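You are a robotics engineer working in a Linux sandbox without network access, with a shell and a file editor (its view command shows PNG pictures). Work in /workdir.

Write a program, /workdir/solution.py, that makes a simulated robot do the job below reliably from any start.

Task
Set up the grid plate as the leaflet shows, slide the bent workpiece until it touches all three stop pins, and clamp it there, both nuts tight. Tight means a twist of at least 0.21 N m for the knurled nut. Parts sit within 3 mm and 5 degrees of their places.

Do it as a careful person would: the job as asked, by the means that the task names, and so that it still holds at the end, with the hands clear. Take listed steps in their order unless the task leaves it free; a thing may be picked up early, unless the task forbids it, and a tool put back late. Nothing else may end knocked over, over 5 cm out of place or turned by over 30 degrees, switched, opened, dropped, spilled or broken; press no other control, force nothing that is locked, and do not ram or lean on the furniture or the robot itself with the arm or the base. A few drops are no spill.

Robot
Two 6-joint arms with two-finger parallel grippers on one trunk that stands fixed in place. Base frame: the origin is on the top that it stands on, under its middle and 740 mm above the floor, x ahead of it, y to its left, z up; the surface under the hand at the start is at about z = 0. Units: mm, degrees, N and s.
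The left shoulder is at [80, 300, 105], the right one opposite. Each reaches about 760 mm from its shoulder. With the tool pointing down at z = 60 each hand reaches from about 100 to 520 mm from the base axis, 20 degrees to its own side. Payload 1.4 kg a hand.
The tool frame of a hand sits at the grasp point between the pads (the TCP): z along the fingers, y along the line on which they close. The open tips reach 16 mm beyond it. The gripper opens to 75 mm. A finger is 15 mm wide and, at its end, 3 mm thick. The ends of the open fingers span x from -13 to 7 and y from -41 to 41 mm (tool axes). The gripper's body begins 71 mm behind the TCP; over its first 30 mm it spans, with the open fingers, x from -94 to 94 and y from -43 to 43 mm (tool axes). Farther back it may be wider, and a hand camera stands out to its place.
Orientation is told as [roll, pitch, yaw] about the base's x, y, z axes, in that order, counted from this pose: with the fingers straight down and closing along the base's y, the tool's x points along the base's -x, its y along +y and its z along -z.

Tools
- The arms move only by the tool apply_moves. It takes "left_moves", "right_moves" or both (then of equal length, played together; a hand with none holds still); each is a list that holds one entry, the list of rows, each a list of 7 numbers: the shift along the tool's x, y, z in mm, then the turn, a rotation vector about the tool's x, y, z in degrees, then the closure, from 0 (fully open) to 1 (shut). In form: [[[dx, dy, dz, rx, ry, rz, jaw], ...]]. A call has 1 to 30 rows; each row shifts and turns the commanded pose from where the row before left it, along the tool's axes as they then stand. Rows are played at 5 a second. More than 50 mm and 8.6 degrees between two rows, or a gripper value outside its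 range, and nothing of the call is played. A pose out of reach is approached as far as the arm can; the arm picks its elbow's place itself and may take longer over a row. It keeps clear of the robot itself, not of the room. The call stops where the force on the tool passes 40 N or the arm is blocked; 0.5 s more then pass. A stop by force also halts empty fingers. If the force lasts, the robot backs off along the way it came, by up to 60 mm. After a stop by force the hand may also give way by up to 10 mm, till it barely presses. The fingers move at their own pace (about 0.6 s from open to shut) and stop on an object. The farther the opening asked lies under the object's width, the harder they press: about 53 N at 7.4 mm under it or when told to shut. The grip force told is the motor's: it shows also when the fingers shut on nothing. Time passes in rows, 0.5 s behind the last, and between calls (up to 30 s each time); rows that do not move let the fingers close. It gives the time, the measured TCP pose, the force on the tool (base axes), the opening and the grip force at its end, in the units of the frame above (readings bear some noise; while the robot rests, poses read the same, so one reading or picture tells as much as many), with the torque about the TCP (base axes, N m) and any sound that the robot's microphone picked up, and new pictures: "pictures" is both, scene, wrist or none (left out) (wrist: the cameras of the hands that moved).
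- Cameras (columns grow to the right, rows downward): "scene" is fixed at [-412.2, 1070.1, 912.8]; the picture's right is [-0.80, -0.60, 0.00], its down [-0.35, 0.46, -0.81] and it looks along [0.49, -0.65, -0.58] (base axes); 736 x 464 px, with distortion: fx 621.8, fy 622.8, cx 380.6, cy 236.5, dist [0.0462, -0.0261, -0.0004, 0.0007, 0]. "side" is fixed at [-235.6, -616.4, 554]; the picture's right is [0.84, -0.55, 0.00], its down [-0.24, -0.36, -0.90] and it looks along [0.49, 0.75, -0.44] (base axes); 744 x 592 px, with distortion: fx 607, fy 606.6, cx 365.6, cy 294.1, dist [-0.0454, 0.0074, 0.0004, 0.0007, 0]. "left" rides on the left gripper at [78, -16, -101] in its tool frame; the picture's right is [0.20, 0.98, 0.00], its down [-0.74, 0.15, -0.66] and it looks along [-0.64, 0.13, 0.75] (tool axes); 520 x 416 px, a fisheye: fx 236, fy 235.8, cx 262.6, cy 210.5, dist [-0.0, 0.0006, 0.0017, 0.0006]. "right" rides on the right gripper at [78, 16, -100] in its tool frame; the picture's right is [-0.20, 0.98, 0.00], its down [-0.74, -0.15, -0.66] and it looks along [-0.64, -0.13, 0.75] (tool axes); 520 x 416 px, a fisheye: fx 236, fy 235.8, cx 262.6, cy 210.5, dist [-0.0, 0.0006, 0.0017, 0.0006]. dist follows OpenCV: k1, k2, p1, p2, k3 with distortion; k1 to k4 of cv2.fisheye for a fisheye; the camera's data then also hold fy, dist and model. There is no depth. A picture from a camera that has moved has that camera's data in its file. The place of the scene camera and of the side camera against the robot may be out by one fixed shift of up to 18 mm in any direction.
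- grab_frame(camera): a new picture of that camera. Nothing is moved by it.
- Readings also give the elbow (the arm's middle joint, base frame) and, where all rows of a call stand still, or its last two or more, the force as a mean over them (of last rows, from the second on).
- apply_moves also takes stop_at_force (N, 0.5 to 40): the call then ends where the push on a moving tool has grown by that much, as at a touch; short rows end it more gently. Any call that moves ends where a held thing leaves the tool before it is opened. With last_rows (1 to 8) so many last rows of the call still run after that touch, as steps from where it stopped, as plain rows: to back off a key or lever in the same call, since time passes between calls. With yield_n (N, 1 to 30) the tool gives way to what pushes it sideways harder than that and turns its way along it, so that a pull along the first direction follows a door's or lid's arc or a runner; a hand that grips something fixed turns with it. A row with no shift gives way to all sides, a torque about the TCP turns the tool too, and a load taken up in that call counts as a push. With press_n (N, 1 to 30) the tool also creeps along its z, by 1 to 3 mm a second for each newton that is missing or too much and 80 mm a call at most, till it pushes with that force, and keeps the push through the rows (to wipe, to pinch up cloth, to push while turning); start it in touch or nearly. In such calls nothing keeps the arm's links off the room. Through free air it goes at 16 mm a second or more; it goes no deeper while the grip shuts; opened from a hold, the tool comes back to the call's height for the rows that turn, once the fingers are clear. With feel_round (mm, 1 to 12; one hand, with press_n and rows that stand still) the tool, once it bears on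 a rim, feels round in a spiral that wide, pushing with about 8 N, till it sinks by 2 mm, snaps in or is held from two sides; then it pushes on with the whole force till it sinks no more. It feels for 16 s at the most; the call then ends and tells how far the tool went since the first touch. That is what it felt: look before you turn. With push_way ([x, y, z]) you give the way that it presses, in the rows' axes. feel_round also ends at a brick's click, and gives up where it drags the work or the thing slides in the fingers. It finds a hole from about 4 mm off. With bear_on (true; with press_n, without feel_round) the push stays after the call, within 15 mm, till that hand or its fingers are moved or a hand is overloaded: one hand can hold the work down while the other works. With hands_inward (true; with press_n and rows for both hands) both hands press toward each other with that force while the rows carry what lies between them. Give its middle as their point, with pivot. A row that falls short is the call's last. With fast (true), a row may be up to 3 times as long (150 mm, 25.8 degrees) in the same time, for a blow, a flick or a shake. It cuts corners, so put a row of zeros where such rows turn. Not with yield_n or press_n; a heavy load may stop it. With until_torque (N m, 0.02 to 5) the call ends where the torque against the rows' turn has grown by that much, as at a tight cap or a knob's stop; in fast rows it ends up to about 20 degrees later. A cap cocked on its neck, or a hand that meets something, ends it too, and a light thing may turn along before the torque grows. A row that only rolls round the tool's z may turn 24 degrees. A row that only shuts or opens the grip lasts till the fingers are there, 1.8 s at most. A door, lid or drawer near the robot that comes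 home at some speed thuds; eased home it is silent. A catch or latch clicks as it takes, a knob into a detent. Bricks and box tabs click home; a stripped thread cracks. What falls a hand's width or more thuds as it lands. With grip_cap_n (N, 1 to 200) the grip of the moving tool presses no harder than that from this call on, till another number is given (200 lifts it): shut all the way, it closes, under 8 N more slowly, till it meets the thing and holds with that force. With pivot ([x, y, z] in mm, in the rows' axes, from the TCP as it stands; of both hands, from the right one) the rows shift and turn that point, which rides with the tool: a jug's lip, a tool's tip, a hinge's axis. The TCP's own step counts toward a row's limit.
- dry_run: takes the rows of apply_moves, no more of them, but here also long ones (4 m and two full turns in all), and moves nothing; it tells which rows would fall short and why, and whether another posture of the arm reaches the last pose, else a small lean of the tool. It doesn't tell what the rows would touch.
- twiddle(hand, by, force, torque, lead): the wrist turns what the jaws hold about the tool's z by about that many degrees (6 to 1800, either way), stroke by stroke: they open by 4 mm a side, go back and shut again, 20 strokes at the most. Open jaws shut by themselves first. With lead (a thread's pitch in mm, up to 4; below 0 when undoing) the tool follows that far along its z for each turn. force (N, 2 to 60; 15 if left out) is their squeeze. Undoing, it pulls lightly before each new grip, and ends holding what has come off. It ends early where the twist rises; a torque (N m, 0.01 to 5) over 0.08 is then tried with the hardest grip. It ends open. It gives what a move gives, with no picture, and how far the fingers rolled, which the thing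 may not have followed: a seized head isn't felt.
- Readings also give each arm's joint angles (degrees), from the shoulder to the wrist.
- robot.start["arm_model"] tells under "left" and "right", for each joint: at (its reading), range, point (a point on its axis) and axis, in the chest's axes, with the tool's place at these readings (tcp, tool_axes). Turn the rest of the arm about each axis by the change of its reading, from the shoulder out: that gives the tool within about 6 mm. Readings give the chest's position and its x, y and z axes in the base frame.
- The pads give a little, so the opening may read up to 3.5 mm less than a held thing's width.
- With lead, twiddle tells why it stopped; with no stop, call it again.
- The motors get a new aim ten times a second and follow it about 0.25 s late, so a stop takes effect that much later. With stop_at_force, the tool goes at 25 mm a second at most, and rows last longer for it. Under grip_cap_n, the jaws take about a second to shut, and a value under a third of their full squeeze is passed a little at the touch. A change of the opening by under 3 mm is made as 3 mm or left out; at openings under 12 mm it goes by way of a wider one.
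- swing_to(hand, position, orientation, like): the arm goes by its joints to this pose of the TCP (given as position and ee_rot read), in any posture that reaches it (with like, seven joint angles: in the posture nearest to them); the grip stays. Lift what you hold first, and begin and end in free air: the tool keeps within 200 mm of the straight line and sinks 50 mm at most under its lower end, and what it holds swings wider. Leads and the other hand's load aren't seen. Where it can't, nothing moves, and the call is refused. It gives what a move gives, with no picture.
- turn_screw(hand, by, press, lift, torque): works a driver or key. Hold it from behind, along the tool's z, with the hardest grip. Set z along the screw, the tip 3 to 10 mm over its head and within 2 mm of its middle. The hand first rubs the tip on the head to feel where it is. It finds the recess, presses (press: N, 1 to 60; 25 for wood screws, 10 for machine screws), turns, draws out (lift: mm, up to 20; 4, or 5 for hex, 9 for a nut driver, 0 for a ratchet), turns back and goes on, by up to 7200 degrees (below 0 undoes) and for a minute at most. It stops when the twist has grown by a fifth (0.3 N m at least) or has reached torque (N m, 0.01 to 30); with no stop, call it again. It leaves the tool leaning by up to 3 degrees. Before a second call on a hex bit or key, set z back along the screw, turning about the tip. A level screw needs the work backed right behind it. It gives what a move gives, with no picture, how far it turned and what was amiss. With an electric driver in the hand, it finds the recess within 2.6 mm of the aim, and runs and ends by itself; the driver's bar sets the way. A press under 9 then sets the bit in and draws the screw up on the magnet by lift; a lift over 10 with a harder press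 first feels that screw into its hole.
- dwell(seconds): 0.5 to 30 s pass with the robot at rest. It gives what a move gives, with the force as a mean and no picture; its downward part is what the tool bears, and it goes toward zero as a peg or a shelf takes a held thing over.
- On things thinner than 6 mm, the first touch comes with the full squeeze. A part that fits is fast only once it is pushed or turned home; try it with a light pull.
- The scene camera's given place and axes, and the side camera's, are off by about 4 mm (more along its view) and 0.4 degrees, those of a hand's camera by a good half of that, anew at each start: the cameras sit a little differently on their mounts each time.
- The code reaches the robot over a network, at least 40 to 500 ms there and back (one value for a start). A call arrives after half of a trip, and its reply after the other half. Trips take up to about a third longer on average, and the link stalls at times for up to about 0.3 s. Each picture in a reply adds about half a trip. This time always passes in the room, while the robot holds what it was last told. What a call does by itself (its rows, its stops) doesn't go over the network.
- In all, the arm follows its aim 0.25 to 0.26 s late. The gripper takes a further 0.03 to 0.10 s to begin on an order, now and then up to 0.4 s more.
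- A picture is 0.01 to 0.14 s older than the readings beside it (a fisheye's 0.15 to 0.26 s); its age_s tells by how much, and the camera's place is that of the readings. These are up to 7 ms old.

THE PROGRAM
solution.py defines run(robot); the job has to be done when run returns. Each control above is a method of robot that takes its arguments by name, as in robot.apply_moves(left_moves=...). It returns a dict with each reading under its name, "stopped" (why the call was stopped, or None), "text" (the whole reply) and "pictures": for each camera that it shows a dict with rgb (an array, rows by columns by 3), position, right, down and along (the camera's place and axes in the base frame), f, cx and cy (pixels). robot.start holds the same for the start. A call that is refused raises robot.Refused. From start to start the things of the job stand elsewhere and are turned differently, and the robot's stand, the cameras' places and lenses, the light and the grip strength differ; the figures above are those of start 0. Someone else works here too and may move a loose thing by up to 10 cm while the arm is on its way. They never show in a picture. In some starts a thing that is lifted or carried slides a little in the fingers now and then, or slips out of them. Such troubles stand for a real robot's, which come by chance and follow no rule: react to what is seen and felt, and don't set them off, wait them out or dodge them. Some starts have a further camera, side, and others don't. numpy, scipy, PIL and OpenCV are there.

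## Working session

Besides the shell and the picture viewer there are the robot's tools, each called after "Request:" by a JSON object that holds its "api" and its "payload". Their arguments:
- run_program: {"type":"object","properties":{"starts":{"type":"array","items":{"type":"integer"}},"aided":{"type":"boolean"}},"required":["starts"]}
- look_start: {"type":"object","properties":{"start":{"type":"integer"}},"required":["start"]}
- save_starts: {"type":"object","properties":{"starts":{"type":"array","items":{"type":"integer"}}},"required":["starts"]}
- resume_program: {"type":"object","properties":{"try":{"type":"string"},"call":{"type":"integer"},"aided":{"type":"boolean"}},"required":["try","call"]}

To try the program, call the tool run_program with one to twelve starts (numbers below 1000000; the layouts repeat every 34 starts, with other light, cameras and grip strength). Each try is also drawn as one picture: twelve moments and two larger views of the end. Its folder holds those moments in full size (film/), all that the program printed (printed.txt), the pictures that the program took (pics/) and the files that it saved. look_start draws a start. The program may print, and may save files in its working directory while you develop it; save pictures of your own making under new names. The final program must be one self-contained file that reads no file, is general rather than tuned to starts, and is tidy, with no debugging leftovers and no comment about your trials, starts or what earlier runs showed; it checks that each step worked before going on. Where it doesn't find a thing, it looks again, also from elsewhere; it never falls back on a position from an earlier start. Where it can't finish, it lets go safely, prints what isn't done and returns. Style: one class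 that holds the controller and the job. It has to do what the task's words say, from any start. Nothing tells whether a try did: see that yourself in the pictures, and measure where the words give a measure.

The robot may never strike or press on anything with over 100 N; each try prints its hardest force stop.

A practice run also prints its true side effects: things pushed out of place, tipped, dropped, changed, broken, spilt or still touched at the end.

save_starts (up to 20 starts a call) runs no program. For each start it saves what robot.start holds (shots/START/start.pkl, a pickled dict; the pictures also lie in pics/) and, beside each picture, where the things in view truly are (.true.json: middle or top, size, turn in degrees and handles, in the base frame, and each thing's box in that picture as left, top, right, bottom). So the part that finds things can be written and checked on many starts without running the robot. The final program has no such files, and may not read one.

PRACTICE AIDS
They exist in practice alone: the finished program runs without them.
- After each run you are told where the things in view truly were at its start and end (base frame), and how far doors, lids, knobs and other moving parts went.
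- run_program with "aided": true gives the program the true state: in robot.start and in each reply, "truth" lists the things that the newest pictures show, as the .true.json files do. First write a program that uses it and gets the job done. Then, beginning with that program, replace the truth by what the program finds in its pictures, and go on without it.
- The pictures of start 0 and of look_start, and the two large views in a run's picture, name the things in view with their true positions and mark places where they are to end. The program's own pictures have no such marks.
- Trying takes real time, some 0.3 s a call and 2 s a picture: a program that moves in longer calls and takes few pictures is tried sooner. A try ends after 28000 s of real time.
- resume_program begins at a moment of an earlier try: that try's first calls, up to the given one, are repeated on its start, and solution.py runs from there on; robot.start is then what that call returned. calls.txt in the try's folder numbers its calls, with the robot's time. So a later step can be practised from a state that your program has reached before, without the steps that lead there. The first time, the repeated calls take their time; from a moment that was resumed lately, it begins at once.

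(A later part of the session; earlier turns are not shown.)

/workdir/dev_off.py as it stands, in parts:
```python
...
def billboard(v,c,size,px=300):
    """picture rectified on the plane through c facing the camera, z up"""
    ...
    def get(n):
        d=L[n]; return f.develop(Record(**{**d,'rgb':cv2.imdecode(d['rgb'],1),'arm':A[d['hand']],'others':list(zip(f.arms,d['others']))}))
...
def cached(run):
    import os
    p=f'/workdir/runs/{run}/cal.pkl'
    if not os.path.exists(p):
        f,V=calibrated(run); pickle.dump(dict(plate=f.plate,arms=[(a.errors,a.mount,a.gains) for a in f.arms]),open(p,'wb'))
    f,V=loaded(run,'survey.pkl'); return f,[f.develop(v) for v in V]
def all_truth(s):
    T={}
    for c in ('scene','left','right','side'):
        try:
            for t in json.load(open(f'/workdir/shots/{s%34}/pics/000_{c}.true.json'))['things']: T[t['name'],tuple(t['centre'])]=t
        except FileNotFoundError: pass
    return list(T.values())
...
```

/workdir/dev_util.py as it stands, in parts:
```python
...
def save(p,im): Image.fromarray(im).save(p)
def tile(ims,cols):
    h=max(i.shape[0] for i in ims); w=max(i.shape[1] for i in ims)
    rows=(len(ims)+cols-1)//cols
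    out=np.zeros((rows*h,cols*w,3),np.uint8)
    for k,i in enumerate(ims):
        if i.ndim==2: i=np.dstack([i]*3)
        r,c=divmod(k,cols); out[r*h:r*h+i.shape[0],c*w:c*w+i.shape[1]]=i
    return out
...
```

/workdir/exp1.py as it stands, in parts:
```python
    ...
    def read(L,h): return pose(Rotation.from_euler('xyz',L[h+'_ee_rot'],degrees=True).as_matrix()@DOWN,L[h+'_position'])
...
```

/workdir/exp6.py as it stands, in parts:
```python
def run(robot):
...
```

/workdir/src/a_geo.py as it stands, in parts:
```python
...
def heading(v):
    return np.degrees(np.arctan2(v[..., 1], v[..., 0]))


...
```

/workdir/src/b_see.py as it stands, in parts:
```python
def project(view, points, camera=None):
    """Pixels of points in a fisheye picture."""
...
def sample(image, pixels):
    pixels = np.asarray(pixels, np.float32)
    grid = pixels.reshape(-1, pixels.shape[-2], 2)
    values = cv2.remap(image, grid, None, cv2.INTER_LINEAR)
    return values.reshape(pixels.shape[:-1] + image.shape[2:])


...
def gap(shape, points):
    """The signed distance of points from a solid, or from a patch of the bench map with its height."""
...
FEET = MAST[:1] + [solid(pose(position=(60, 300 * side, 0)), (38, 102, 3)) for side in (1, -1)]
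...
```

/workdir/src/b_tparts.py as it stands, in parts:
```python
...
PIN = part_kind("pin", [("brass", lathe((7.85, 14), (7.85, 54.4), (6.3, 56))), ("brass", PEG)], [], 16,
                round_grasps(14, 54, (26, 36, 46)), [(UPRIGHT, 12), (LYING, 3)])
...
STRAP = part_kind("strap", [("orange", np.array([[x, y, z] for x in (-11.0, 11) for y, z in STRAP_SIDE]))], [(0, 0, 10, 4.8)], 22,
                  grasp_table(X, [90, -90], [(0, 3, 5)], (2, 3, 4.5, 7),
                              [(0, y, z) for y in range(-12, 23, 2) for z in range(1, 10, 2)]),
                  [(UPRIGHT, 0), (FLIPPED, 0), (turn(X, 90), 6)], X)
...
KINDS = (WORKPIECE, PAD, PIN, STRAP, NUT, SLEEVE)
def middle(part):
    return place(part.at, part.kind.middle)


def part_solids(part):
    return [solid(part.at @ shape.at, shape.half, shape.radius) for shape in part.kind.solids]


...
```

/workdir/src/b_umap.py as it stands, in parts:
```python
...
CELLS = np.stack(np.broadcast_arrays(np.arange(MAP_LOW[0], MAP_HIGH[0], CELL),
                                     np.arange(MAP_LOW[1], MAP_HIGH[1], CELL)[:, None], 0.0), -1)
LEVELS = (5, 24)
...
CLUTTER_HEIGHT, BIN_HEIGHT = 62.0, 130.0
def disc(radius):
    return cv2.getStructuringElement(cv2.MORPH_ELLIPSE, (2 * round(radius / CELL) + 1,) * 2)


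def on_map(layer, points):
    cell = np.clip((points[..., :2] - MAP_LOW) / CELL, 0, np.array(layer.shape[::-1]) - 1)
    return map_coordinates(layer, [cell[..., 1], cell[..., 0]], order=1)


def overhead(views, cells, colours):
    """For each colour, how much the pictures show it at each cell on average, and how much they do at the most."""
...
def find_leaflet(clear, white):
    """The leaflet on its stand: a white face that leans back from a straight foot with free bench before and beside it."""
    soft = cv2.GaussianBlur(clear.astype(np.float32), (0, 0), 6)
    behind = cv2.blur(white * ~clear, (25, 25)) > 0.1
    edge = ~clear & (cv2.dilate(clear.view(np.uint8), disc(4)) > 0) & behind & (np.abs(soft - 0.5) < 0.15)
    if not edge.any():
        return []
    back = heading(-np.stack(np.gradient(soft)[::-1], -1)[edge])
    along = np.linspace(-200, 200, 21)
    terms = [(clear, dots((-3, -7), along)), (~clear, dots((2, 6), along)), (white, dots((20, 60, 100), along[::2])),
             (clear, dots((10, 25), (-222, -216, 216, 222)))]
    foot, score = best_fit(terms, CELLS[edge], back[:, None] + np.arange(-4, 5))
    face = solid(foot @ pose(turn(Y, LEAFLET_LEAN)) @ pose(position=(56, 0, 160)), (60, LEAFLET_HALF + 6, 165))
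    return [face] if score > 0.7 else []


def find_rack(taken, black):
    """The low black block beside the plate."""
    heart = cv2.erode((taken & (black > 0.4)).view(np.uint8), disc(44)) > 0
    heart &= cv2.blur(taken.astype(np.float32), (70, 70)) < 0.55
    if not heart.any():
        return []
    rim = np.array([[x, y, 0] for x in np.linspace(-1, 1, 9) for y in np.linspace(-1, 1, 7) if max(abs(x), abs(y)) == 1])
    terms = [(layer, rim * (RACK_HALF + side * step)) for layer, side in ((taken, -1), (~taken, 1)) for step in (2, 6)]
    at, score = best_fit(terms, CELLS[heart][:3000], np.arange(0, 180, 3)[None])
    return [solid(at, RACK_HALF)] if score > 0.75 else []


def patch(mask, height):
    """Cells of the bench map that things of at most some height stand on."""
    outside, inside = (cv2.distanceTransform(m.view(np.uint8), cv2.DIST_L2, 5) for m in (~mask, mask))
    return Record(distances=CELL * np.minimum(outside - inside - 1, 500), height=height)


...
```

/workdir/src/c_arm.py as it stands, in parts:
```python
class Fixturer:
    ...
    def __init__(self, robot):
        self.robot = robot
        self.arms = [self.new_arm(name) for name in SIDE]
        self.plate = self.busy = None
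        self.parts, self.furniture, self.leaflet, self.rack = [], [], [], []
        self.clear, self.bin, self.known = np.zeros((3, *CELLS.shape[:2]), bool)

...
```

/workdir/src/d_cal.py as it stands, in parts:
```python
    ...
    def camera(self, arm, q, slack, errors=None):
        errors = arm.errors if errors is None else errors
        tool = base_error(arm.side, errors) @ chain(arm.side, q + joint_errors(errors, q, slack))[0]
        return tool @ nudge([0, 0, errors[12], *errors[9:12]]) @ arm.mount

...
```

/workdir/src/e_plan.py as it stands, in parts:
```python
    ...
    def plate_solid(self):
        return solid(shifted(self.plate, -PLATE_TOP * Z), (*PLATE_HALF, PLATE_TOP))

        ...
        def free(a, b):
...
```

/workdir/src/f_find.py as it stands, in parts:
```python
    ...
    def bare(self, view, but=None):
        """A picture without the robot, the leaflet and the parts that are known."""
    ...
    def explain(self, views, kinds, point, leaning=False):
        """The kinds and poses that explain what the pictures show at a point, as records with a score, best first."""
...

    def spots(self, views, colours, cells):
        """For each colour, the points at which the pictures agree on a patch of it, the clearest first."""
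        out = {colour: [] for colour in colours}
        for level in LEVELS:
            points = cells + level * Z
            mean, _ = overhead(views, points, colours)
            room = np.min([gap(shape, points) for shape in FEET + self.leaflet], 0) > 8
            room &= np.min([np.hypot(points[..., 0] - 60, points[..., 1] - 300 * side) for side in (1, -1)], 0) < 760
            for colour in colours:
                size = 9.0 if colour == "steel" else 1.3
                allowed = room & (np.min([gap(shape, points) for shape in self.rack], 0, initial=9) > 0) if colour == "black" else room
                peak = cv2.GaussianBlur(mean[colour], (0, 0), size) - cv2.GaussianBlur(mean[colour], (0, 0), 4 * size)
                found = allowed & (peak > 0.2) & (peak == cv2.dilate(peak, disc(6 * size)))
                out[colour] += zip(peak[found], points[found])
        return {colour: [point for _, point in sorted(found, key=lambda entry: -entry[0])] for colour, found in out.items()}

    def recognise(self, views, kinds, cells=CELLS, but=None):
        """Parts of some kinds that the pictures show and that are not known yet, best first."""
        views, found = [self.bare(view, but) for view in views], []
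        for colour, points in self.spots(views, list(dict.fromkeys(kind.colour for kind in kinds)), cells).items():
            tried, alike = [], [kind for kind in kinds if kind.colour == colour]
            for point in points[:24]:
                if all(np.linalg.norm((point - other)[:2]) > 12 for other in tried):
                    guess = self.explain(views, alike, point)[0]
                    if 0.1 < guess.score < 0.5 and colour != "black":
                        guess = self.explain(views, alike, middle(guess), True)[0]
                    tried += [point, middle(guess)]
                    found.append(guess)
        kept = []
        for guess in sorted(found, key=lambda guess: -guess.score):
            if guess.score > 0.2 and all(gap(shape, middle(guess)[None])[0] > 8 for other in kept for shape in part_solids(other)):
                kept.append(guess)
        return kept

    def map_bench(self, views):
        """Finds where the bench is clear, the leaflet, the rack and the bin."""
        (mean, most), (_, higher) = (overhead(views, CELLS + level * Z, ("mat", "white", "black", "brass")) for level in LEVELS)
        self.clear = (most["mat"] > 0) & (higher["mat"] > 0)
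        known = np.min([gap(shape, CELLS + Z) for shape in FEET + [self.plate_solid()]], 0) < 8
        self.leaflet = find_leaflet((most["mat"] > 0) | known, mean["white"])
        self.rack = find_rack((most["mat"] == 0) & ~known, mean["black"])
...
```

```bash
cd /workdir && cat dev_log.py dev_off.py exp5.py exp6.py t_map.py build.py show.py dev_util.py
```

```text
# ---- dev logging
import pickle,time
np.set_printoptions(suppress=True,linewidth=200,precision=1)
LOG=open('log.txt','w'); F=None; VIEWS=[]
def log(*a): print(f"{getattr(F,'reply',{}).get('t',0):.0f}s #{CALLS[0]}",*a,file=LOG,flush=True)
CALLS=[0]
class Spy:
    def __init__(s,r): s.r=r; s.start=r.start; s.Refused=r.Refused
    def __getattr__(s,n):
        def call(**k):
            CALLS[0]+=1; out=getattr(s.r,n)(**k)
            if out.get('stopped') or n not in('apply_moves','grab_frame') or 'press_n' in k or 'sound' in out['text']: log(n,'|',' '.join(l for l in out['text'].splitlines() if not l.startswith(('left_','right_','chest','t:')))[:600])
            return out
        return call
def wrap(name,after):
    old=getattr(Fixturer,name)
    def new(self,*a,**k):
        t=time.process_time(); r=old(self,*a,**k); after(self,r,time.process_time()-t,*a,**k); return r
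    setattr(Fixturer,name,new)
def _look(f,v,dt,arm):
    v.n=len(VIEWS); v.t=getattr(f,'reply',{}).get('t',0)
    VIEWS.append(dict(hand=arm.name,rgb=cv2.imencode('.png',v.rgb)[1],q=v.q,slack=v.slack,width=v.width,lens=v.lens,others=[q for _,q in v.others],fits=[],errors=arm.errors,plate=f.plate,t=v.t))
wrap('look',_look)
_fo=fit_outline
def fit_outline(views,kind,at,frame,spread,reaches):
    r=_fo(views,kind,at,frame,spread,reaches); v=views[0]
    if hasattr(v,'n'):
        VIEWS[v.n]['fits'].append((kind.name,at,r.at,r.quality,v.camera)); log(f'  fit v{v.n} {kind.name} q={r.quality:.2f}',r.change,'at',place(r.at,kind.middle))
    return r
wrap('plan',lambda f,r,dt,part,goal,holder=None: log('plan',part.kind.name,'held' if holder else '',r and f"{r.arm.name} cost {r.cost:.1f} stop {r.stop.name} {r.stop.at[:3,3]} axis {r.stop.at[:3,2]} toolz {r.tool[:3,2]} q {f.solve(r.arm,r.tool).round()}",f'{dt:.1f}cpu'))
wrap('take',lambda f,r,dt,part,step: log('take',r,'w',step.arm.width,part.grip is not None and part.grip[:3,3]))
wrap('plate_in',lambda f,r,dt,v: log('  plate_in',r is not f.plate and as_change(np.linalg.inv(f.plate)@r)))
def _glide(f,r,dt,arm,goal,*a,**k):
    if arm.held or r: log('  glide',r or '',f.tool(arm)[:3,3]-goal[:3,3],'F',arm.force,'w',arm.width)
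wrap('glide',_glide)
wrap('settle',lambda f,r,dt,arm,goal,*a,**k: log('  settle',r,f.tool(arm)[:3,3]-goal[:3,3]))
wrap('go',lambda f,r,dt,arm,goal: r or log('GO FAILED',arm.name,goal,f.joints(arm)))
def dump(f):
    pickle.dump(f.robot.start,open('start.pkl','wb')); pickle.dump(VIEWS,open('views.pkl','wb'))
    pickle.dump(dict(plate=f.plate,arms=[(a.errors,a.mount,getattr(a,'gains',None)) for a in f.arms]),open('cal.pkl','wb'))
import pickle,glob,time,sys,json
from dev_util import save,tile,truth
def source(): return ''.join(open(f).read() for f in sorted(glob.glob('/workdir/src/[a-y]_*.py')))
exec(source())
np.set_printoptions(suppress=True,linewidth=180,precision=2)
def offline(run,name='survey.pkl'):
    f=Fixturer(Record(start=pickle.load(open(f'runs/{run}/start.pkl','rb')))); return f,views_of(f,run,name)
def views_of(f,run,name):
    A={a.name:a for a in f.arms}
    return [Record(**{**d,'arm':A[d['hand']],'others':list(zip(f.arms,d['others']))}) for d in pickle.load(open(f'runs/{run}/{name}','rb'))]
def bright(im): 
    im=im.astype(np.float32); return (255*np.clip(im/np.percentile(im,99.5),0,1)**.7).astype(np.uint8)
def loaded(run,name='views.pkl'):
    f,V=offline(run,name); c=pickle.load(open(f'runs/{run}/cal.pkl','rb')); f.plate=c['plate']
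    for a,(e,m,g) in zip(f.arms,c['arms']): a.errors,a.mount,a.gains=e,m,g; a.base=base_error(a.side,e)
    return f,V
def billboard(v,c,size,px=300):
    """picture rectified on the plane through c facing the camera, z up"""
    d=unit(c-v.camera[:3,3]); r=unit(np.cross(d,Z)) if abs(d[2])<.97 else unit(np.cross(d,X)); u=np.cross(r,d); a=np.linspace(-.5,.5,px)*size
    uv=project(v,c+a[None,:,None]*r-a[:,None,None]*u).astype(np.float32)
    im=cv2.remap((v.rgb*v.arm.gains).astype(np.float32),uv,None,cv2.INTER_CUBIC)
    def to(P):
        w=P-v.camera[:3,3]; w=v.camera[:3,3]+w*(((c-v.camera[:3,3])@d)/(w@d))[...,None]-c
        return np.stack([(w@r/size+.5)*(px-1),(.5-w@u/size)*(px-1)],-1)
    return (255*np.clip(im/max(60,np.percentile(im,99.5)),0,1)**.65).astype(np.uint8),to,np.degrees(np.arccos(-d[2]))

def calibrated(run,name='survey.pkl'):
    f,V=offline(run,name)
    for a in f.arms: f.learn_camera(a,[v for v in V if v.arm is a][:6])
    left=[f.develop(v) for v in V]
    for _ in range(2): left=[v for v in left if not f.sight_plate(v)]
    for v in V: v.camera=f.camera(v.arm,v.q,v.slack)
    return f,V
def overlay(v,kind,at,size=None,px=300,text=''):
    P=np.vstack([c for _,c in kind.pieces]); c=place(at,(P.min(0)+P.max(0))/2); size=size or np.linalg.norm(np.ptp(P,axis=0))*1.05+6
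    im,to,off=billboard(v,c,size,px); im=im.copy()
    for col,pts,pix,n in outline(v,kind,at):
        for p in to(pts): cv2.circle(im,(int(p[0]*8),int(p[1]*8)),7,(255,0,255),-1,cv2.LINE_AA,3)
    cv2.putText(im,f'{off:.0f}deg '+text,(3,12),0,.4,(255,255,0)); return im
SHORT={'rest pad':'pad','stop pin':'pin','spacer sleeve':'sleeve','knurled nut':'nut','clamp strap':'strap','bent steel workpiece':'workpiece'}
KIND={k.name:k for k in (PAD,PIN,SLEEVE,NUT,STRAP,WORKPIECE)}
def logged(run):
    run=glob.glob(f'/workdir/runs/{run}*')[0]
    f=Fixturer(Record(start=pickle.load(open(run+'/start.pkl','rb')))); c=pickle.load(open(run+'/cal.pkl','rb')); f.plate=c['plate']
    for a,(e,m,g) in zip(f.arms,c['arms']): a.errors,a.mount,a.gains=e,m,g; a.base=base_error(a.side,e)
    A={a.name:a for a in f.arms}; L=pickle.load(open(run+'/views.pkl','rb'))
    def get(n):
        d=L[n]; return f.develop(Record(**{**d,'rgb':cv2.imdecode(d['rgb'],1),'arm':A[d['hand']],'others':list(zip(f.arms,d['others']))}))
    return f,L,get
def cached(run):
    import os
    p=f'/workdir/runs/{run}/cal.pkl'
    if not os.path.exists(p):
        f,V=calibrated(run); pickle.dump(dict(plate=f.plate,arms=[(a.errors,a.mount,a.gains) for a in f.arms]),open(p,'wb'))
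    f,V=loaded(run,'survey.pkl'); return f,[f.develop(v) for v in V]
def all_truth(s):
    T={}
    for c in ('scene','left','right','side'):
        try:
            for t in json.load(open(f'/workdir/shots/{s%34}/pics/000_{c}.true.json'))['things']: T[t['name'],tuple(t['centre'])]=t
        except FileNotFoundError: pass
    return list(T.values())
def draw_map(f):
    im=np.zeros((*f.clear.shape,3),np.uint8); im[f.clear]=(0,60,0); im[~f.clear]=(70,70,70)
    for s,c in zip(f.furniture[::-1],[(255,255,0),(200,80,80),(80,80,255),(255,255,255)]): im[gap(s,CELLS+12*Z)<0]=c
    for p in f.parts:
        for s in part_solids(p): im[np.min([gap(s,CELLS+z*Z) for z in range(1,60,6)],0)<1]=(255,0,255)
    return im.transpose(1,0,2)[::-1,::-1]
def judge(found,s):
    out=[]; T=[t for t in all_truth(s) if t['name'] in SHORT]; used=set()
    for t in T:
        c=[(np.linalg.norm(place(g.at,(g.kind.corners.min(0)+g.kind.corners.max(0))/2)-t['centre']),k) for k,g in enumerate(found) if g.kind.name==SHORT[t['name']]]
        d,k=min(c,default=(999,0))
        if d>22: out.append(f"MISS:{SHORT[t['name']]}{t['centre']}"); continue
        g=found[k]; used.add(k); tilt=np.degrees(np.arccos(np.clip(g.at[2,2],-1,1))); dy=(heading(g.at[:3,0])-t['yaw']+180)%360-180
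        out.append(f"{g.kind.name[:3]} {g.score:.2f}/{d:.0f}"+(f" TILT{tilt:.0f}vs{t['tilt']}" if abs(tilt-t['tilt'])>15 else '')+(f' YAW{dy:.0f}' if g.kind.closing is not None and abs(dy)>15 else ''))
    return ' '.join(out)+' || '+' '.join(f"{g.kind.name[:3]} {g.score:.2f}@{middle(g)[0]:.0f},{middle(g)[1]:.0f}" for k,g in enumerate(found) if k not in used)
SHORT={'rest pad':PAD,'stop pin':PIN,'spacer sleeve':SLEEVE,'knurled nut':NUT,'clamp strap':STRAP,'bent steel workpiece':WORKPIECE}
def run(robot):
    global F
    F=f=Fixturer(Spy(robot))
    try: body(f)
    finally: dump(f)
def body(f):
    views=[]
    for t in f.robot.start['truth']:
        at=pose(turn(Z,t['yaw']),t['centre']); h=np.array(t['size'])/2
        if t['name']=='leaflet':
            n=turn(Z,t['yaw'])[:,1]; n=n*np.sign(n[0]); G=pose(turn(Z,heading(n)),np.array(t['centre'])*[1,1,0]-96*n)
            f.furniture.append(solid(G@pose(turn(Y,32))@pose(position=(40,0,156)),(45,215,160)))
        elif t['name'] in SHORT:
            k=SHORT[t['name']]; at[2,3]=0
            if k is STRAP: at=at@pose(position=(0,-16.5,0))
            f.parts.append(Record(kind=k,at=at,grip=None))
        else: f.furniture.append(solid(at,h))
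    for q in SURVEY:
        goals=[(a,mirrored(a.side,q)) for a in f.arms]; n=max(len(f.sweep(a,[g])) for a,g in goals)
        f.play([(a,f.sweep(a,[g],n)) for a,g in goals]); views+=[f.look(a) for a in f.arms]
    for a in f.arms: f.learn_camera(a,[v for v in views if v.arm is a])
    left=[f.develop(v) for v in views]
    for _ in range(2): left=[v for v in left if not f.sight_plate(v)]
    for a in f.arms: f.park(a)
    for a in f.arms:
        for k in range(4):
            seen=np.array([s.q for s in a.sightings]+[a.q])
            v=f.look_at(a,f.plate[:3,3],(230,300,380),lambda d,q:-np.linalg.norm((q[:,None]-seen)*[1,1.5,1.5,1,1,.4],axis=2).min(1)/30+4*np.maximum(0,d[:,2]+.8)+np.abs(q[:,4])/40)
            if v is not None: f.sight_plate(v)
    log('plate',f.plate[:3,3]); f.furniture.append(solid(f.plate@pose(position=(-290,0,-22)),(75,95,22)))
    todo=list(f.parts)
    for kind,name,z in [(PAD,'C3',-14),(PAD,'E3',-14),(PAD,'D2',-14),(PIN,'B3',-14),(PIN,'C4',-14),(PIN,'E4',-14),(WORKPIECE,'D3',15),(SLEEVE,'C1',0),(SLEEVE,'E1',0),(STRAP,'C1',17),(STRAP,'E1',17),(NUT,'C1',27)]:
        part=[p for p in todo if p.kind is kind][0]; todo=[p for p in todo if p is not part]
        local=GRID[name]+z*Z+([2,-17,0] if kind is WORKPIECE else 0)
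        log('=====',kind.name,name)
        for _ in range(4):
            goal=f.stop(kind,f.plate@pose(position=local),name=name)
            f.inspect(part)
            step=f.plan(part,goal)
            if step is None: break
            if not f.take(part,step): continue
            arm=step.arm; step=f.plan(part,goal,arm)
            if step is None: return
            if kind is NUT and step.stop is goal:
                f.travel(arm,f.solve(arm,shifted(step.tool,goal.rise*Z))); v=f.develop(f.look(arm)); f.refit_held(v,part)
                at=f.plate_in(v)@np.linalg.inv(f.plate)@goal.at; tool=f.tool_for(part,at,step.tool)
                f.glide(arm,shifted(tool,19*Z),5); f.settle(arm,shifted(tool,17*Z),part.grip[:3,3],.4); f.glide(arm,shifted(tool,10*Z),2,False)
                f.look(arm)
                for k in range(2):
                    f.take_reply(f.robot.twiddle(hand=arm.name,by=720,force=15,torque=0.3,lead=1.25)); log('tw',f.tool(arm)[:3,3]-tool[:3,3],arm.q,arm.width); f.look(arm)
                return
            f.put(part,step); f.let_go(arm,kind)
            if step.stop is goal:
                v=f.develop(f.look(arm)); P=f.plate_in(v); f.refit_resting(v,part,2); log('result',as_change(np.linalg.inv(P@pose(position=local))@part.at))
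                break
def run(robot):
    global F
    spy=Spy(robot); now=robot.start; spy.start=pickle.load(open('/workdir/runs/012_start0/start.pkl','rb'))
    F=f=Fixturer(spy); c=pickle.load(open('/workdir/runs/012_start0/cal.pkl','rb')); f.plate=c['plate']
    for a,(e,m,g) in zip(f.arms,c['arms']): a.errors,a.mount,a.gains=e,m,g; a.base=base_error(a.side,e)
    f.take_reply(now)
    for a in f.arms: a.aim=a.q.copy(); a.jaw=1-a.width/75
    try: body(f)
    finally: dump(f)
def state(f,arm,tool,what):
    r=f.reply; log(what,'d',f.tool(arm)[:3,3]-tool[:3,3],'lag',np.round(arm.aim-arm.q,2).tolist(),'F',arm.force,'T',r[arm.name+'_wrist_torque'],'w',arm.width,'q6 %.0f'%arm.q[5])
def body(f):
    for kind,name,z in [(PAD,'C3',-14),(PAD,'E3',-14),(PAD,'D2',-14),(PIN,'B3',-14),(PIN,'C4',-14),(PIN,'E4',-14),(WORKPIECE,'D3',15),(SLEEVE,'C1',0),(SLEEVE,'E1',0),(STRAP,'C1',27),(STRAP,'E1',17)]:
        f.parts.append(Record(kind=kind,grip=None,at=f.plate@pose(position=GRID[name]+z*Z+([2,-17,0] if kind is WORKPIECE else 0))))
    f.furniture.append(solid(pose(position=(600,190,0)),(110,220,260)))
    part=Record(kind=NUT,grip=None,at=pose(position=(301,-62,0))); f.parts.append(part)
    goal=f.stop(NUT,f.plate@pose(position=GRID['E1']+27*Z),name='E1')
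    f.inspect(part); step=f.plan(part,goal); assert f.take(part,step)
    arm=step.arm; step=f.plan(part,goal,arm); assert step.stop is goal
    shapes=f.obstacles(arm); ring=goal.at@pose(turn(Z,np.arange(-180,180,15)))@np.linalg.inv(part.grip); q=f.solve(arm,ring)
    tool=ring[np.argmin(np.abs(q[:,5]-50))]
    f.travel(arm,f.solve(arm,shifted(tool,goal.rise*Z))); v=f.develop(f.look(arm)); f.refit_held(v,part)
    at=f.plate_in(v)@np.linalg.inv(f.plate)@goal.at; tool=f.tool_for(part,at,tool)
    f.glide(arm,shifted(tool,19*Z),5)
    for n in range(4):
        f.settle(arm,shifted(tool,16.5*Z),part.grip[:3,3],.35)
        q=f.joints(arm); r=np.hypot(*(f.tool(arm)[:2,3]-[60,300*arm.side]))-20
        f.play([(arm,[q+[0,np.degrees(d/r),0,0,0,0] for d in (2,4,6,8,10)])],False); state(f,arm,tool,'down')
        if f.tool(arm)[2,3]-tool[2,3]<11.5: break
        tool=shifted(tool,[.8,0,0])
    z=f.tool(arm)[2,3]-tool[2,3]; tool0=tool
    centre=at@pose(turn(Z,heading((np.linalg.inv(at)@tool)[:3,0])+180)@DOWN,[0,0,20.])
    def ring(angles,z,t): return f.solve(arm,at@pose(turn(Z,angles),np.multiply.outer(z+0*angles,Z))@np.linalg.inv(at)@t)
    def dz(): return (np.linalg.inv(at)@f.tool(arm))[:3,3]
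    for k in range(16):
        a0=0 if k==0 else 50
        st=f.play([(arm,ring(np.linspace(a0,-140,int((140+a0)/7)+1)[1:],z-1,tool))],False,until_torque=.25); state(f,arm,tool,f'turned {st} {dz()}')
        if st:
            for j in range(7):
                a=heading((np.linalg.inv(at)@f.tool(arm))[:3,0])-heading((np.linalg.inv(at)@tool)[:3,0])
                f.play([(arm,ring(np.array([a-1-j,a-2-2*j]),z-1,tool))],False); state(f,arm,tool,f'more {dz()}')
                if abs(f.reply[arm.name+'_wrist_torque'][2])>.9: break
            f.play([(arm,[f.joints(arm)])],False)
        f.set_jaw(arm,42,2); tool=centre; part.grip=arm.held=None
        if st: break
        z-=.5 if k else 0
        f.play([(arm,ring(np.linspace(-140,50,28)[1:],z,tool))]); 
        if k%3==0:
            v=f.develop(f.look(arm)); part.at=shifted(at,z*Z); f.refit_resting(v,part,.3); log('nut',as_change(np.linalg.inv(f.plate_in(v)@pose(position=GRID['E1']))@part.at),'z',z)
        f.set_jaw(arm,0,3)
    f.glide(arm,hover(f.tool(arm))); f.look(arm); f.park(arm)
exec(open('dev_off.py').read())
ims=[]
for s in (0,2,25,29,12):
    f,V=cached(f'009_start{s}'); t=time.time()
    f.map_bench(V); t1=time.time(); found=f.recognise(V,KINDS); t2=time.time(); f.parts=[g for g in found if g.score>.35]; f.map_clutter()
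    print(s,f'{t1-t:.1f} {t2-t1:.1f} {time.time()-t2:.1f}s',len(f.leaflet),len(f.rack),judge(found,s)); ims.append(draw_map(f))
save('tmp/a.png',tile(ims,3))
import glob,sys
src=''.join(open(f).read() for f in sorted(glob.glob('/workdir/src/[a-y]_*.py')))
tail=''.join(open(f).read() for f in sys.argv[1:]) if sys.argv[1:] else open('/workdir/src/z_run.py').read()
open('/workdir/solution.py','w').write(src+tail)
compile(src+tail,'solution.py','exec'); print(len((src+tail).splitlines()),'lines')
"""show.py run 61 62f ... : crops round the fitted part (or 'f' full picture) of logged views"""
exec(open('/workdir/dev_off.py').read())
KIND={k.name:k for k in (PAD,PIN,SLEEVE,NUT,STRAP,WORKPIECE)}
run=glob.glob(f'/workdir/runs/{sys.argv[1]}*')[0]; L=pickle.load(open(run+'/views.pkl','rb')); ims=[]
for a in sys.argv[2:]:
    n=int(a.rstrip('fc')); d=L[n]; rgb=bright(cv2.imdecode(d['rgb'],1)); v=Record(rgb=rgb,lens=d['lens'],free=np.ones(rgb.shape[:2],bool))
    c,h=np.array([262,170.]),75
    if d['fits']:
        name,a0,a1,q,v.camera=d['fits'][-1]; P=project(v,place(a1,KIND[name].corners)); c=(P.min(0)+P.max(0))/2; h=np.ptp(P,axis=0).max()*.6+22
    if a[-1]=='f': c,h=np.array([262,208.]),240
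    if a[-1]=='c': c,h=np.array([262,170.]),90
    S=400; k=S/2/h; im=cv2.warpAffine(rgb,np.array([[k,0,S/2-k*c[0]],[0,k,S/2-k*c[1]]]),(S,S),flags=cv2.INTER_CUBIC)
    for name,a0,a1,q,v.camera in d['fits'][-1:]:
        for _,_,pix,_ in outline(v,KIND[name],a1):
            for p in (pix-c)*k+S/2: cv2.circle(im,(int(p[0]*8),int(p[1]*8)),7,(255,0,255),-1,cv2.LINE_AA,3)
    cv2.putText(im,f"v{n} {d['hand']} {d['t']:.0f}s "+(f'q{q:.2f}' if d['fits'] else ''),(3,12),0,.45,(255,255,0)); ims.append(im)
save('/workdir/tmp/a.png',tile(ims,min(4,len(ims))))
import pickle, json, numpy as np, cv2
from PIL import Image
def load(s): return pickle.load(open(f'/workdir/shots/{s}/start.pkl','rb'))
def truth(s): return json.load(open(f'/workdir/shots/{s}/pics/000_scene.true.json'))['things']
def save(p,im): Image.fromarray(im).save(p)
def tile(ims,cols):
    h=max(i.shape[0] for i in ims); w=max(i.shape[1] for i in ims)
    rows=(len(ims)+cols-1)//cols
    out=np.zeros((rows*h,cols*w,3),np.uint8)
    for k,i in enumerate(ims):
        if i.ndim==2: i=np.dstack([i]*3)
        r,c=divmod(k,cols); out[r*h:r*h+i.shape[0],c*w:c*w+i.shape[1]]=i
    return out
def proj(c,P):
    P=np.asarray(P,float); d=P-np.asarray(c['position'])
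    x=d@np.asarray(c['right']); y=d@np.asarray(c['down']); z=d@np.asarray(c['along']); k=c['dist']
    if c['model']=='fisheye':
        r=np.hypot(x,y)+1e-9; th=np.arctan2(r,z); t2=th*th
        s=th*(1+t2*(k[0]+t2*(k[1]+t2*(k[2]+t2*k[3]))))/r; u=x*s; v=y*s
    else:
        x=x/z;y=y/z;r2=x*x+y*y; g=1+r2*(k[0]+r2*(k[1]+r2*k[4]))
        u=x*g+2*k[2]*x*y+k[3]*(r2+2*x*x); v=y*g+k[2]*(r2+2*y*y)+2*k[3]*x*y
    return np.stack([c['f']*u+c['cx'],c['fy']*v+c['cy']],-1)
def rect(c,o,u,v,w,h,s,interp=cv2.INTER_CUBIC):
    a,b=np.meshgrid((np.arange(w)-w/2)*s,(np.arange(h)-h/2)*s)
    uv=proj(c,np.asarray(o)+a[...,None]*np.asarray(u)+b[...,None]*np.asarray(v)).astype(np.float32)
    return cv2.remap(c['rgb'],uv[...,0],uv[...,1],interp)
def rep(run,i): return pickle.load(open(f'/workdir/runs/{run}/rep{i:03d}.pkl','rb'))
def top(c,z=0,x0=-100,x1=800,y0=-750,y1=850,s=2.0,grid=True):
    w=int((y1-y0)/s); h=int((x1-x0)/s)
    im=rect(c,[(x0+x1)/2,(y0+y1)/2,z],[0,-1,0],[-1,0,0],w,h,s,cv2.INTER_LINEAR).copy()
    if grid:
        for y in range(-700,801,100):
            u=int((y1-y)/s); cv2.line(im,(u,0),(u,8),(255,255,0)); cv2.putText(im,str(y),(u-12,20),0,0.35,(255,255,0))
        for x in range(0,801,100):
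            v=int((x1-x)/s); cv2.line(im,(0,v),(8,v),(255,255,0)); cv2.putText(im,str(x),(10,v+4),0,0.35,(255,255,0))
    return im
def plot(series,w=1500,h=170):
    im=np.full((h,w,3),255,np.uint8); lo=min(np.min(s) for s in series); hi=max(np.max(s) for s in series)+1e-9
    for s,c in zip(series,[(0,0,0),(255,0,0),(0,0,255),(0,160,0),(200,0,200)]):
        P=np.c_[40+np.arange(len(s))*(w-50)/max(1,len(s)-1),h-8-(np.asarray(s)-lo)/(hi-lo)*(h-16)].astype(int)
        cv2.polylines(im,[P],False,c,1,cv2.LINE_AA)
        for p in P: cv2.circle(im,tuple(p),2,c,-1)
    cv2.putText(im,f'{hi:.2f}',(0,12),0,.4,(0,0,0)); cv2.putText(im,f'{lo:.2f}',(0,h-4),0,.4,(0,0,0)); im[-1]=128
    return im
```

View /workdir/tmp/a.png

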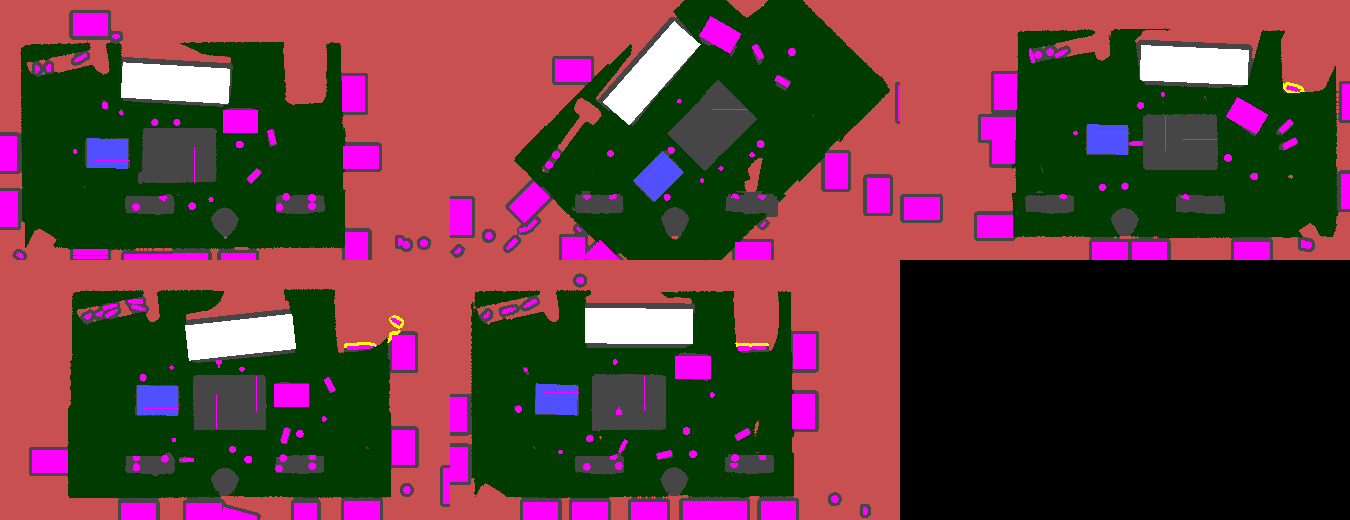

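View /workdir/start0/pics/000_scene.png

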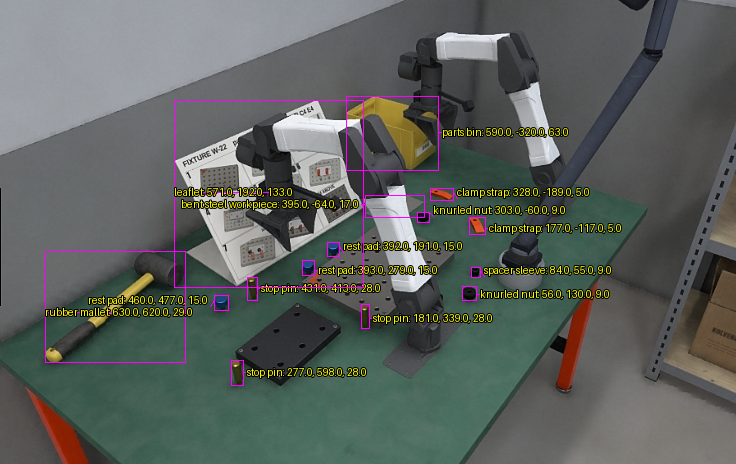

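```bash
cd /workdir && python - <<'EOF'
import re
s=open('src/f_find.py').read()
a=s.index('    def spots(self'); 
new='''    def spots(self, views, colours, cells):
        """For each colour, the points at which the pictures agree on a patch of it, the clearest first."""
        out = {colour: [] for colour in colours}
        ground = on_map(self.ground.view(np.uint8), cells) > 0
        plate, rack = (np.min([gap(shape, cells + Z) for shape in shapes], 0, initial=99) if shapes else 99
                       for shapes in ([self.plate_solid()], self.rack))
        allowed = {"black": rack > 0, "steel": np.minimum(plate, rack) > 20}
        for level in LEVELS:
            points = cells + level * Z
            mean, _ = overhead(views, points, colours)
            for colour in colours:
                size = 9.0 if colour == "steel" else 1.3
                shown = mean[colour] * ground * allowed.get(colour, 1)
                peak = cv2.GaussianBlur(shown, (0, 0), size) - cv2.GaussianBlur(shown, (0, 0), 4 * size)
                found = (peak > 0.15) & (peak == cv2.dilate(peak, disc(6 * size)))
                out[colour] += zip(peak[found], points[found])
        return {colour: [point for _, point in sorted(found, key=lambda entry: -entry[0])] for colour, found in out.items()}

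    def recognise(self, views, kinds, cells=CELLS, but=None):
        """Parts of some kinds that the pictures show and that are not known yet, best first."""
        views, found = [self.bare(view, but) for view in views], []
        for colour, points in self.spots(views, list(dict.fromkeys(kind.colour for kind in kinds)), cells).items():
            tried, alike = [], [kind for kind in KINDS if kind.colour == colour]
            for point in points[:20]:
                if all(np.linalg.norm((point - other)[:2]) > 12 for other in tried):
                    guess = self.explain(views, alike, point)[0]
                    if 0.1 < guess.score < 0.45 and colour != "black":
                        guess = self.explain(views, alike, middle(guess), True)[0]
                    tried += [point, middle(guess)]
                    found.append(guess)
        kept = []
        for guess in sorted(found, key=lambda guess: -guess.score):
            if guess.score > 0.15 and on_map(self.ground.view(np.uint8), middle(guess)[None])[0] and all(
                    gap(shape, middle(guess)[None])[0] > 8 for other in kept for shape in part_solids(other)):
                kept.append(guess)
        return kept

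    def map_bench(self, views):
        """Finds where the bench is clear, the leaflet, the rack, the bin, and the ground on which parts can be."""
        (mean, most), (_, higher) = (overhead(views, CELLS + level * Z, ("mat", "white", "black", "brass")) for level in LEVELS)
        self.clear = (most["mat"] > 0) & (higher["mat"] > 0)
        known = footprint(FEET + [self.plate_solid()], 8)
        self.leaflet = find_leaflet((most["mat"] > 0) | known, mean["white"]) or self.leaflet
        self.rack = find_rack((most["mat"] == 0) & ~known, mean["black"]) or self.rack
        self.bin = grown(opened(mean["brass"] > 0.5, 32), 24) & ~self.clear
        self.known = footprint(FEET + [self.plate_solid()] + self.rack + self.leaflet, 12)
        large = [island for island, _, length in islands(opened(~self.clear & ~self.known, 8)) if length > 260]
        self.ground = ~grown(np.any(large + [self.bin], 0), 12) & ~footprint(FEET + self.leaflet, 6)

    def map_clutter(self, height=CLUTTER_HEIGHT):
        """Takes all that is neither clear nor known for an obstacle."""
        self.known |= footprint([shape for part in self.parts for shape in part_solids(part)], 14)
        rest = opened(~self.clear & ~self.known, 4)
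        self.furniture = self.leaflet + self.rack + [patch(rest, height), patch(self.bin, BIN_HEIGHT)]
'''
open('src/f_find.py','w').write(s[:a]+new)
s=open('src/b_umap.py').read()
s=s.replace('''def on_map(layer''','''def grown(mask, radius):
    return cv2.dilate(mask.view(np.uint8), disc(radius)) > 0


def opened(mask, radius):
    return grown(~grown(~mask, radius), radius)


def islands(mask):
    """The connected patches of a map, each with its middle and its length."""
    count, labels = cv2.connectedComponents(mask.view(np.uint8))
    for island in (labels == k for k in range(1, count)):
        yield island, CELLS[island].mean(0), max(cv2.minAreaRect(CELLS[island][:, :2].astype(np.float32))[1])


def footprint(shapes, margin):
    """The cells of the bench map that lie within a margin of some solids."""
    mask = np.zeros(CELLS.shape[:2], bool)
    for shape in shapes:
        near = np.abs(CELLS[..., :2] - shape.at[:2, 3]).max(-1) < np.linalg.norm(shape.half) + shape.radius + margin
        mask[near] |= np.minimum(gap(shape, CELLS[near] + Z), gap(shape, CELLS[near] + 20 * Z)) < margin
    return mask


def on_map(layer''')
s=s.replace("edge = ~clear & (cv2.dilate(clear.view(np.uint8), disc(4)) > 0) & behind","edge = ~clear & grown(clear, 4) & behind")
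s=s.replace("heart = cv2.erode((taken & (black > 0.4)).view(np.uint8), disc(44)) > 0\n    heart &= cv2.blur(taken.astype(np.float32), (70, 70)) < 0.55","heart = ~grown(~taken | (black < 0.4), 44) & (cv2.blur(taken.astype(np.float32), (70, 70)) < 0.55)")
open('src/b_umap.py','w').write(s)
s=open('src/c_arm.py').read()
s=s.replace("self.clear, self.bin, self.known = np.zeros((3,","self.clear, self.bin, self.known, self.ground = np.zeros((4,")
open('src/c_arm.py','w').write(s)
EOF
python t_map.py; nproc; free -m
```

```text
0 2.6 20.1 0.2s 1 1 pad 0.75/4 pad 0.79/3 pad 0.82/4 pin 0.51/5 MISS:pin[181.0, 339.0, 28.0] pin 0.47/6 wor 0.88/4 sle 0.43/4 str 0.69/1 YAW-172 sle 0.23/2 str 0.78/3 nut 0.66/3 nut 0.64/3 || nut 0.30@297,547 nut 0.25@218,547
2 1.8 23.0 0.2s 1 1 pad 0.82/2 pad 0.80/2 pad 0.66/3 pin 0.53/1 pin 0.57/1 pin 0.46/2 wor 0.52/3 sle 0.38/2 str 0.66/1 sle 0.33/2 str 0.77/0 nut 0.63/1 nut 0.67/2 || nut 0.33@195,-24 nut 0.28@240,20 nut 0.19@196,-310
25 2.0 17.0 0.2s 1 1 pad 0.79/4 pad 0.79/4 pad 0.77/3 pin 0.45/3 pin 0.61/2 pin 0.44/4 wor 0.68/3 sle 0.31/3 str 0.71/3 sle 0.26/4 TILT90vs0 str 0.67/4 nut 0.76/3 nut 0.68/3 || str 0.59@358,-632 nut 0.57@214,-299 nut 0.36@272,147 nut 0.27@321,147 nut 0.21@179,-317
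29 1.2 16.6 0.1s 1 1 pad 0.81/3 pad 0.69/2 pad 0.79/5 pin 0.57/2 pin 0.58/4 pin 0.53/3 wor 0.86/2 sle 0.53/2 str 0.66/3 sle 0.52/4 str 0.72/6 YAW-175 nut 0.69/3 nut 0.73/3 || nut 0.34@265,312 nut 0.31@271,189 nut 0.29@281,347 nut 0.29@364,189 nut 0.24@324,189
12 1.8 24.1 0.2s 1 1 pad 0.64/13 TILT90vs0 pad 0.72/2 pad 0.41/2 pin 0.45/3 pin 0.51/1 pin 0.57/3 wor 0.81/3 sle 0.44/2 str 0.65/3 sle 0.45/2 str 0.73/2 nut 0.71/2 nut 0.67/2 || nut 0.32@365,396 nut 0.30@269,546 nut 0.29@272,395 nut 0.24@166,-327 nut 0.22@317,395
2
               total        used        free      shared  buff/cache   available
Mem:            3984         329        3525          13         350        3655
Swap:              0           0           0
```

```bash
cd /workdir && cat > t_prof.py <<'EOF'
exec(open('dev_off.py').read())
import cProfile,pstats
f,V=cached('009_start0'); f.map_bench(V)
cProfile.run('found=f.recognise(V,KINDS)','tmp/prof'); pstats.Stats('tmp/prof').sort_stats('cumtime').print_stats(16)
ims=[]
for s,c,size in ((0,(181,339,28),120),(25,(214,-299,9),120),(25,(358,-632,5),160),(25,(272,147,12),120)):
    f,V=cached(f'009_start{s}'); c=np.array(c,float)
    L=[(np.linalg.norm(c-v.camera[:3,3]),k) for k,v in enumerate(V) if sample(f.bare(v).free.view(np.uint8),project(v,c[None]))[0]]
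    row=[billboard(V[k],c,size,200)[0] for _,k in sorted(L)[:6]]; ims+=row+[np.zeros((200,200,3),np.uint8)]*(6-len(row))
save('tmp/a.png',tile(ims,6))
EOF
python t_prof.py | grep -v '^$' | cut -c1-130 | head -24
```

```text
Thu Dec 24 08:04:27 2026    tmp/prof
         788577 function calls in 17.563 seconds
   Ordered by: cumulative time
   List reduced from 166 to 16 due to restriction <16>
   ncalls  tottime  percall  cumtime  percall filename:lineno(function)
        1    0.000    0.000   17.563   17.563 {built-in method builtins.exec}
        1    0.000    0.000   17.562   17.562 <string>:1(<module>)
        1    0.003    0.003   17.562   17.562 <string>:1181(recognise)
       38    0.007    0.000   16.029    0.422 <string>:1147(explain)
       54    0.847    0.016   15.557    0.288 <string>:723(match)
     5293   12.068    0.002   12.068    0.002 {matchTemplate}
     5293    0.311    0.000    1.303    0.000 <string>:712(silhouettes)
        1    0.018    0.018    1.266    1.266 <string>:1163(spots)
        2    0.218    0.109    1.099    0.549 <string>:655(overhead)
    11493    0.037    0.000    0.516    0.000 {built-in method builtins.sorted}
      460    0.272    0.001    0.457    0.001 <string>:401(tint)
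      954    0.362    0.000    0.427    0.000 <string>:172(project)
    36778    0.400    0.000    0.400    0.000 {method 'reduce' of 'numpy.ufunc' objects}
     7996    0.038    0.000    0.358    0.000 <string>:716(<lambda>)
     1414    0.010    0.000    0.328    0.000 <string>:197(sample)
    10608    0.302    0.000    0.302    0.000 {dilate}
```

View /workdir/tmp/a.png

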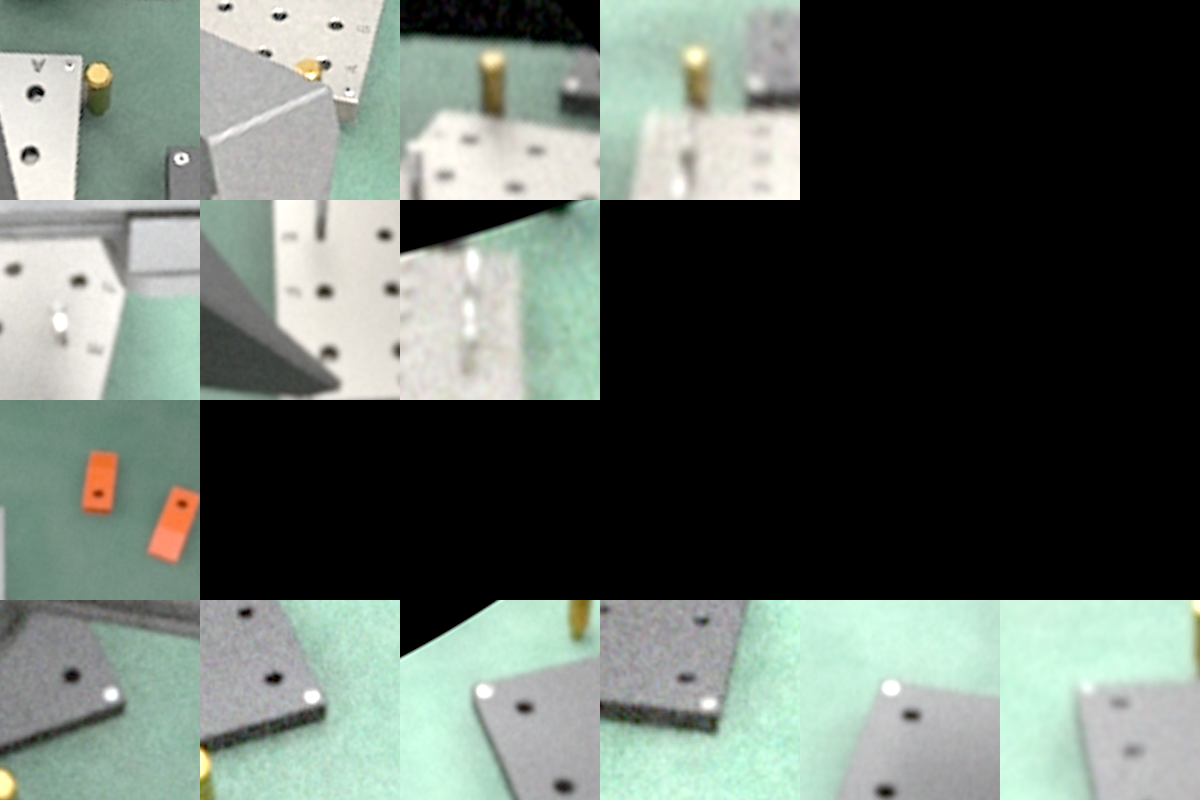

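```bash
cd /workdir && cat > t_prof.py <<'EOF'
exec(open('dev_off.py').read())
print([(t['name'],t['centre'],t['yaw']) for t in all_truth(25) if 'strap' in t['name']])
f,V=cached('009_start25'); f.map_bench(V)
for g in f.recognise(V,[STRAP]): print(middle(g),heading(g.at[:3,0]),g.score,g.at[:3,2])
f,V=cached('009_start0'); f.map_bench(V); B=[f.bare(v) for v in V]
print(f.spots(B,['brass'],CELLS))
for g in f.explain(B,[PIN],np.array([181,339,24.]))[:3]: print(middle(g),g.score,g.at[:3,2])
v=V[2]
for v in V:
    P=project(v,np.array([[181,339,z] for z in range(4,56,8)],float))
    if sample(v.free.view(np.uint8),P).all(): print(sample(v.hue,P).round(2).tolist(), (sample(v.light,P)-v.mat_light).round(1))
EOF
python t_prof.py
```

```text
[('clamp strap', [372.0, -643.0, 5.0], -139.0), ('clamp strap', [303.0, -657.0, 5.0], 24.0)]
[ 372.41 -646.09    5.  ] -135.0 0.7115103 [0. 0. 1.]
[ 302.84 -661.04    5.  ] 29.999999999999996 0.67455214 [0. 0. 1.]
[ 357.8  -631.59   29.5 ] 90.0 0.59045565 [ 1. -0.  0.]
{'brass': [array([432., 416.,  24.]), array([272., 596.,  24.]), array([436., 416.,   5.]), array([276., 600.,   5.]), array([156., 336.,   5.]), array([ 520., -224.,   24.]), array([172., 340.,  24.]), array([ 520., -224.,    5.]), array([ 568., -428.,    5.]), array([ 652., -216.,   24.]), array([ 676., -212.,    5.]), array([ 688., -212.,   24.]), array([ 684., -428.,    5.]), array([ 612., -428.,    5.]), array([ 584., -424.,   24.]), array([ 592., -220.,   24.]), array([ 684., -432.,   24.]), array([ 564., -220.,    5.]), array([ 616., -432.,   24.]), array([ 604., -444.,   24.])]}
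[175.52 337.9   35.  ] 0.47638822 [0. 0. 1.]
[166.76 336.81   7.85] 0.021342833 [1. 0. 0.]
[166.76 337.9    7.85] 0.007895861 [0.97 0.26 0.  ]
[[0.03999999910593033, -0.05999999865889549], [0.029999999329447746, -0.07000000029802322], [0.03999999910593033, -0.12999999523162842], [0.07000000029802322, -0.3100000023841858], [0.10999999940395355, -0.47999998927116394], [0.10000000149011612, -0.49000000953674316], [0.05999999865889549, -0.36000001430511475]] [ 0.4  0.3 -0.1 -0.6 -0.4 -0.5  0.3]
[[-0.2800000011920929, -0.4300000071525574], [-0.25, -0.75], [-0.2199999988079071, -0.8100000023841858], [-0.1899999976158142, -0.8100000023841858], [-0.14000000059604645, -0.7799999713897705], [0.07999999821186066, -0.8299999833106995], [0.1899999976158142, -0.6700000166893005]] [-1.1 -1.2 -1.  -1.1 -0.9 -1.2  0.2]
```

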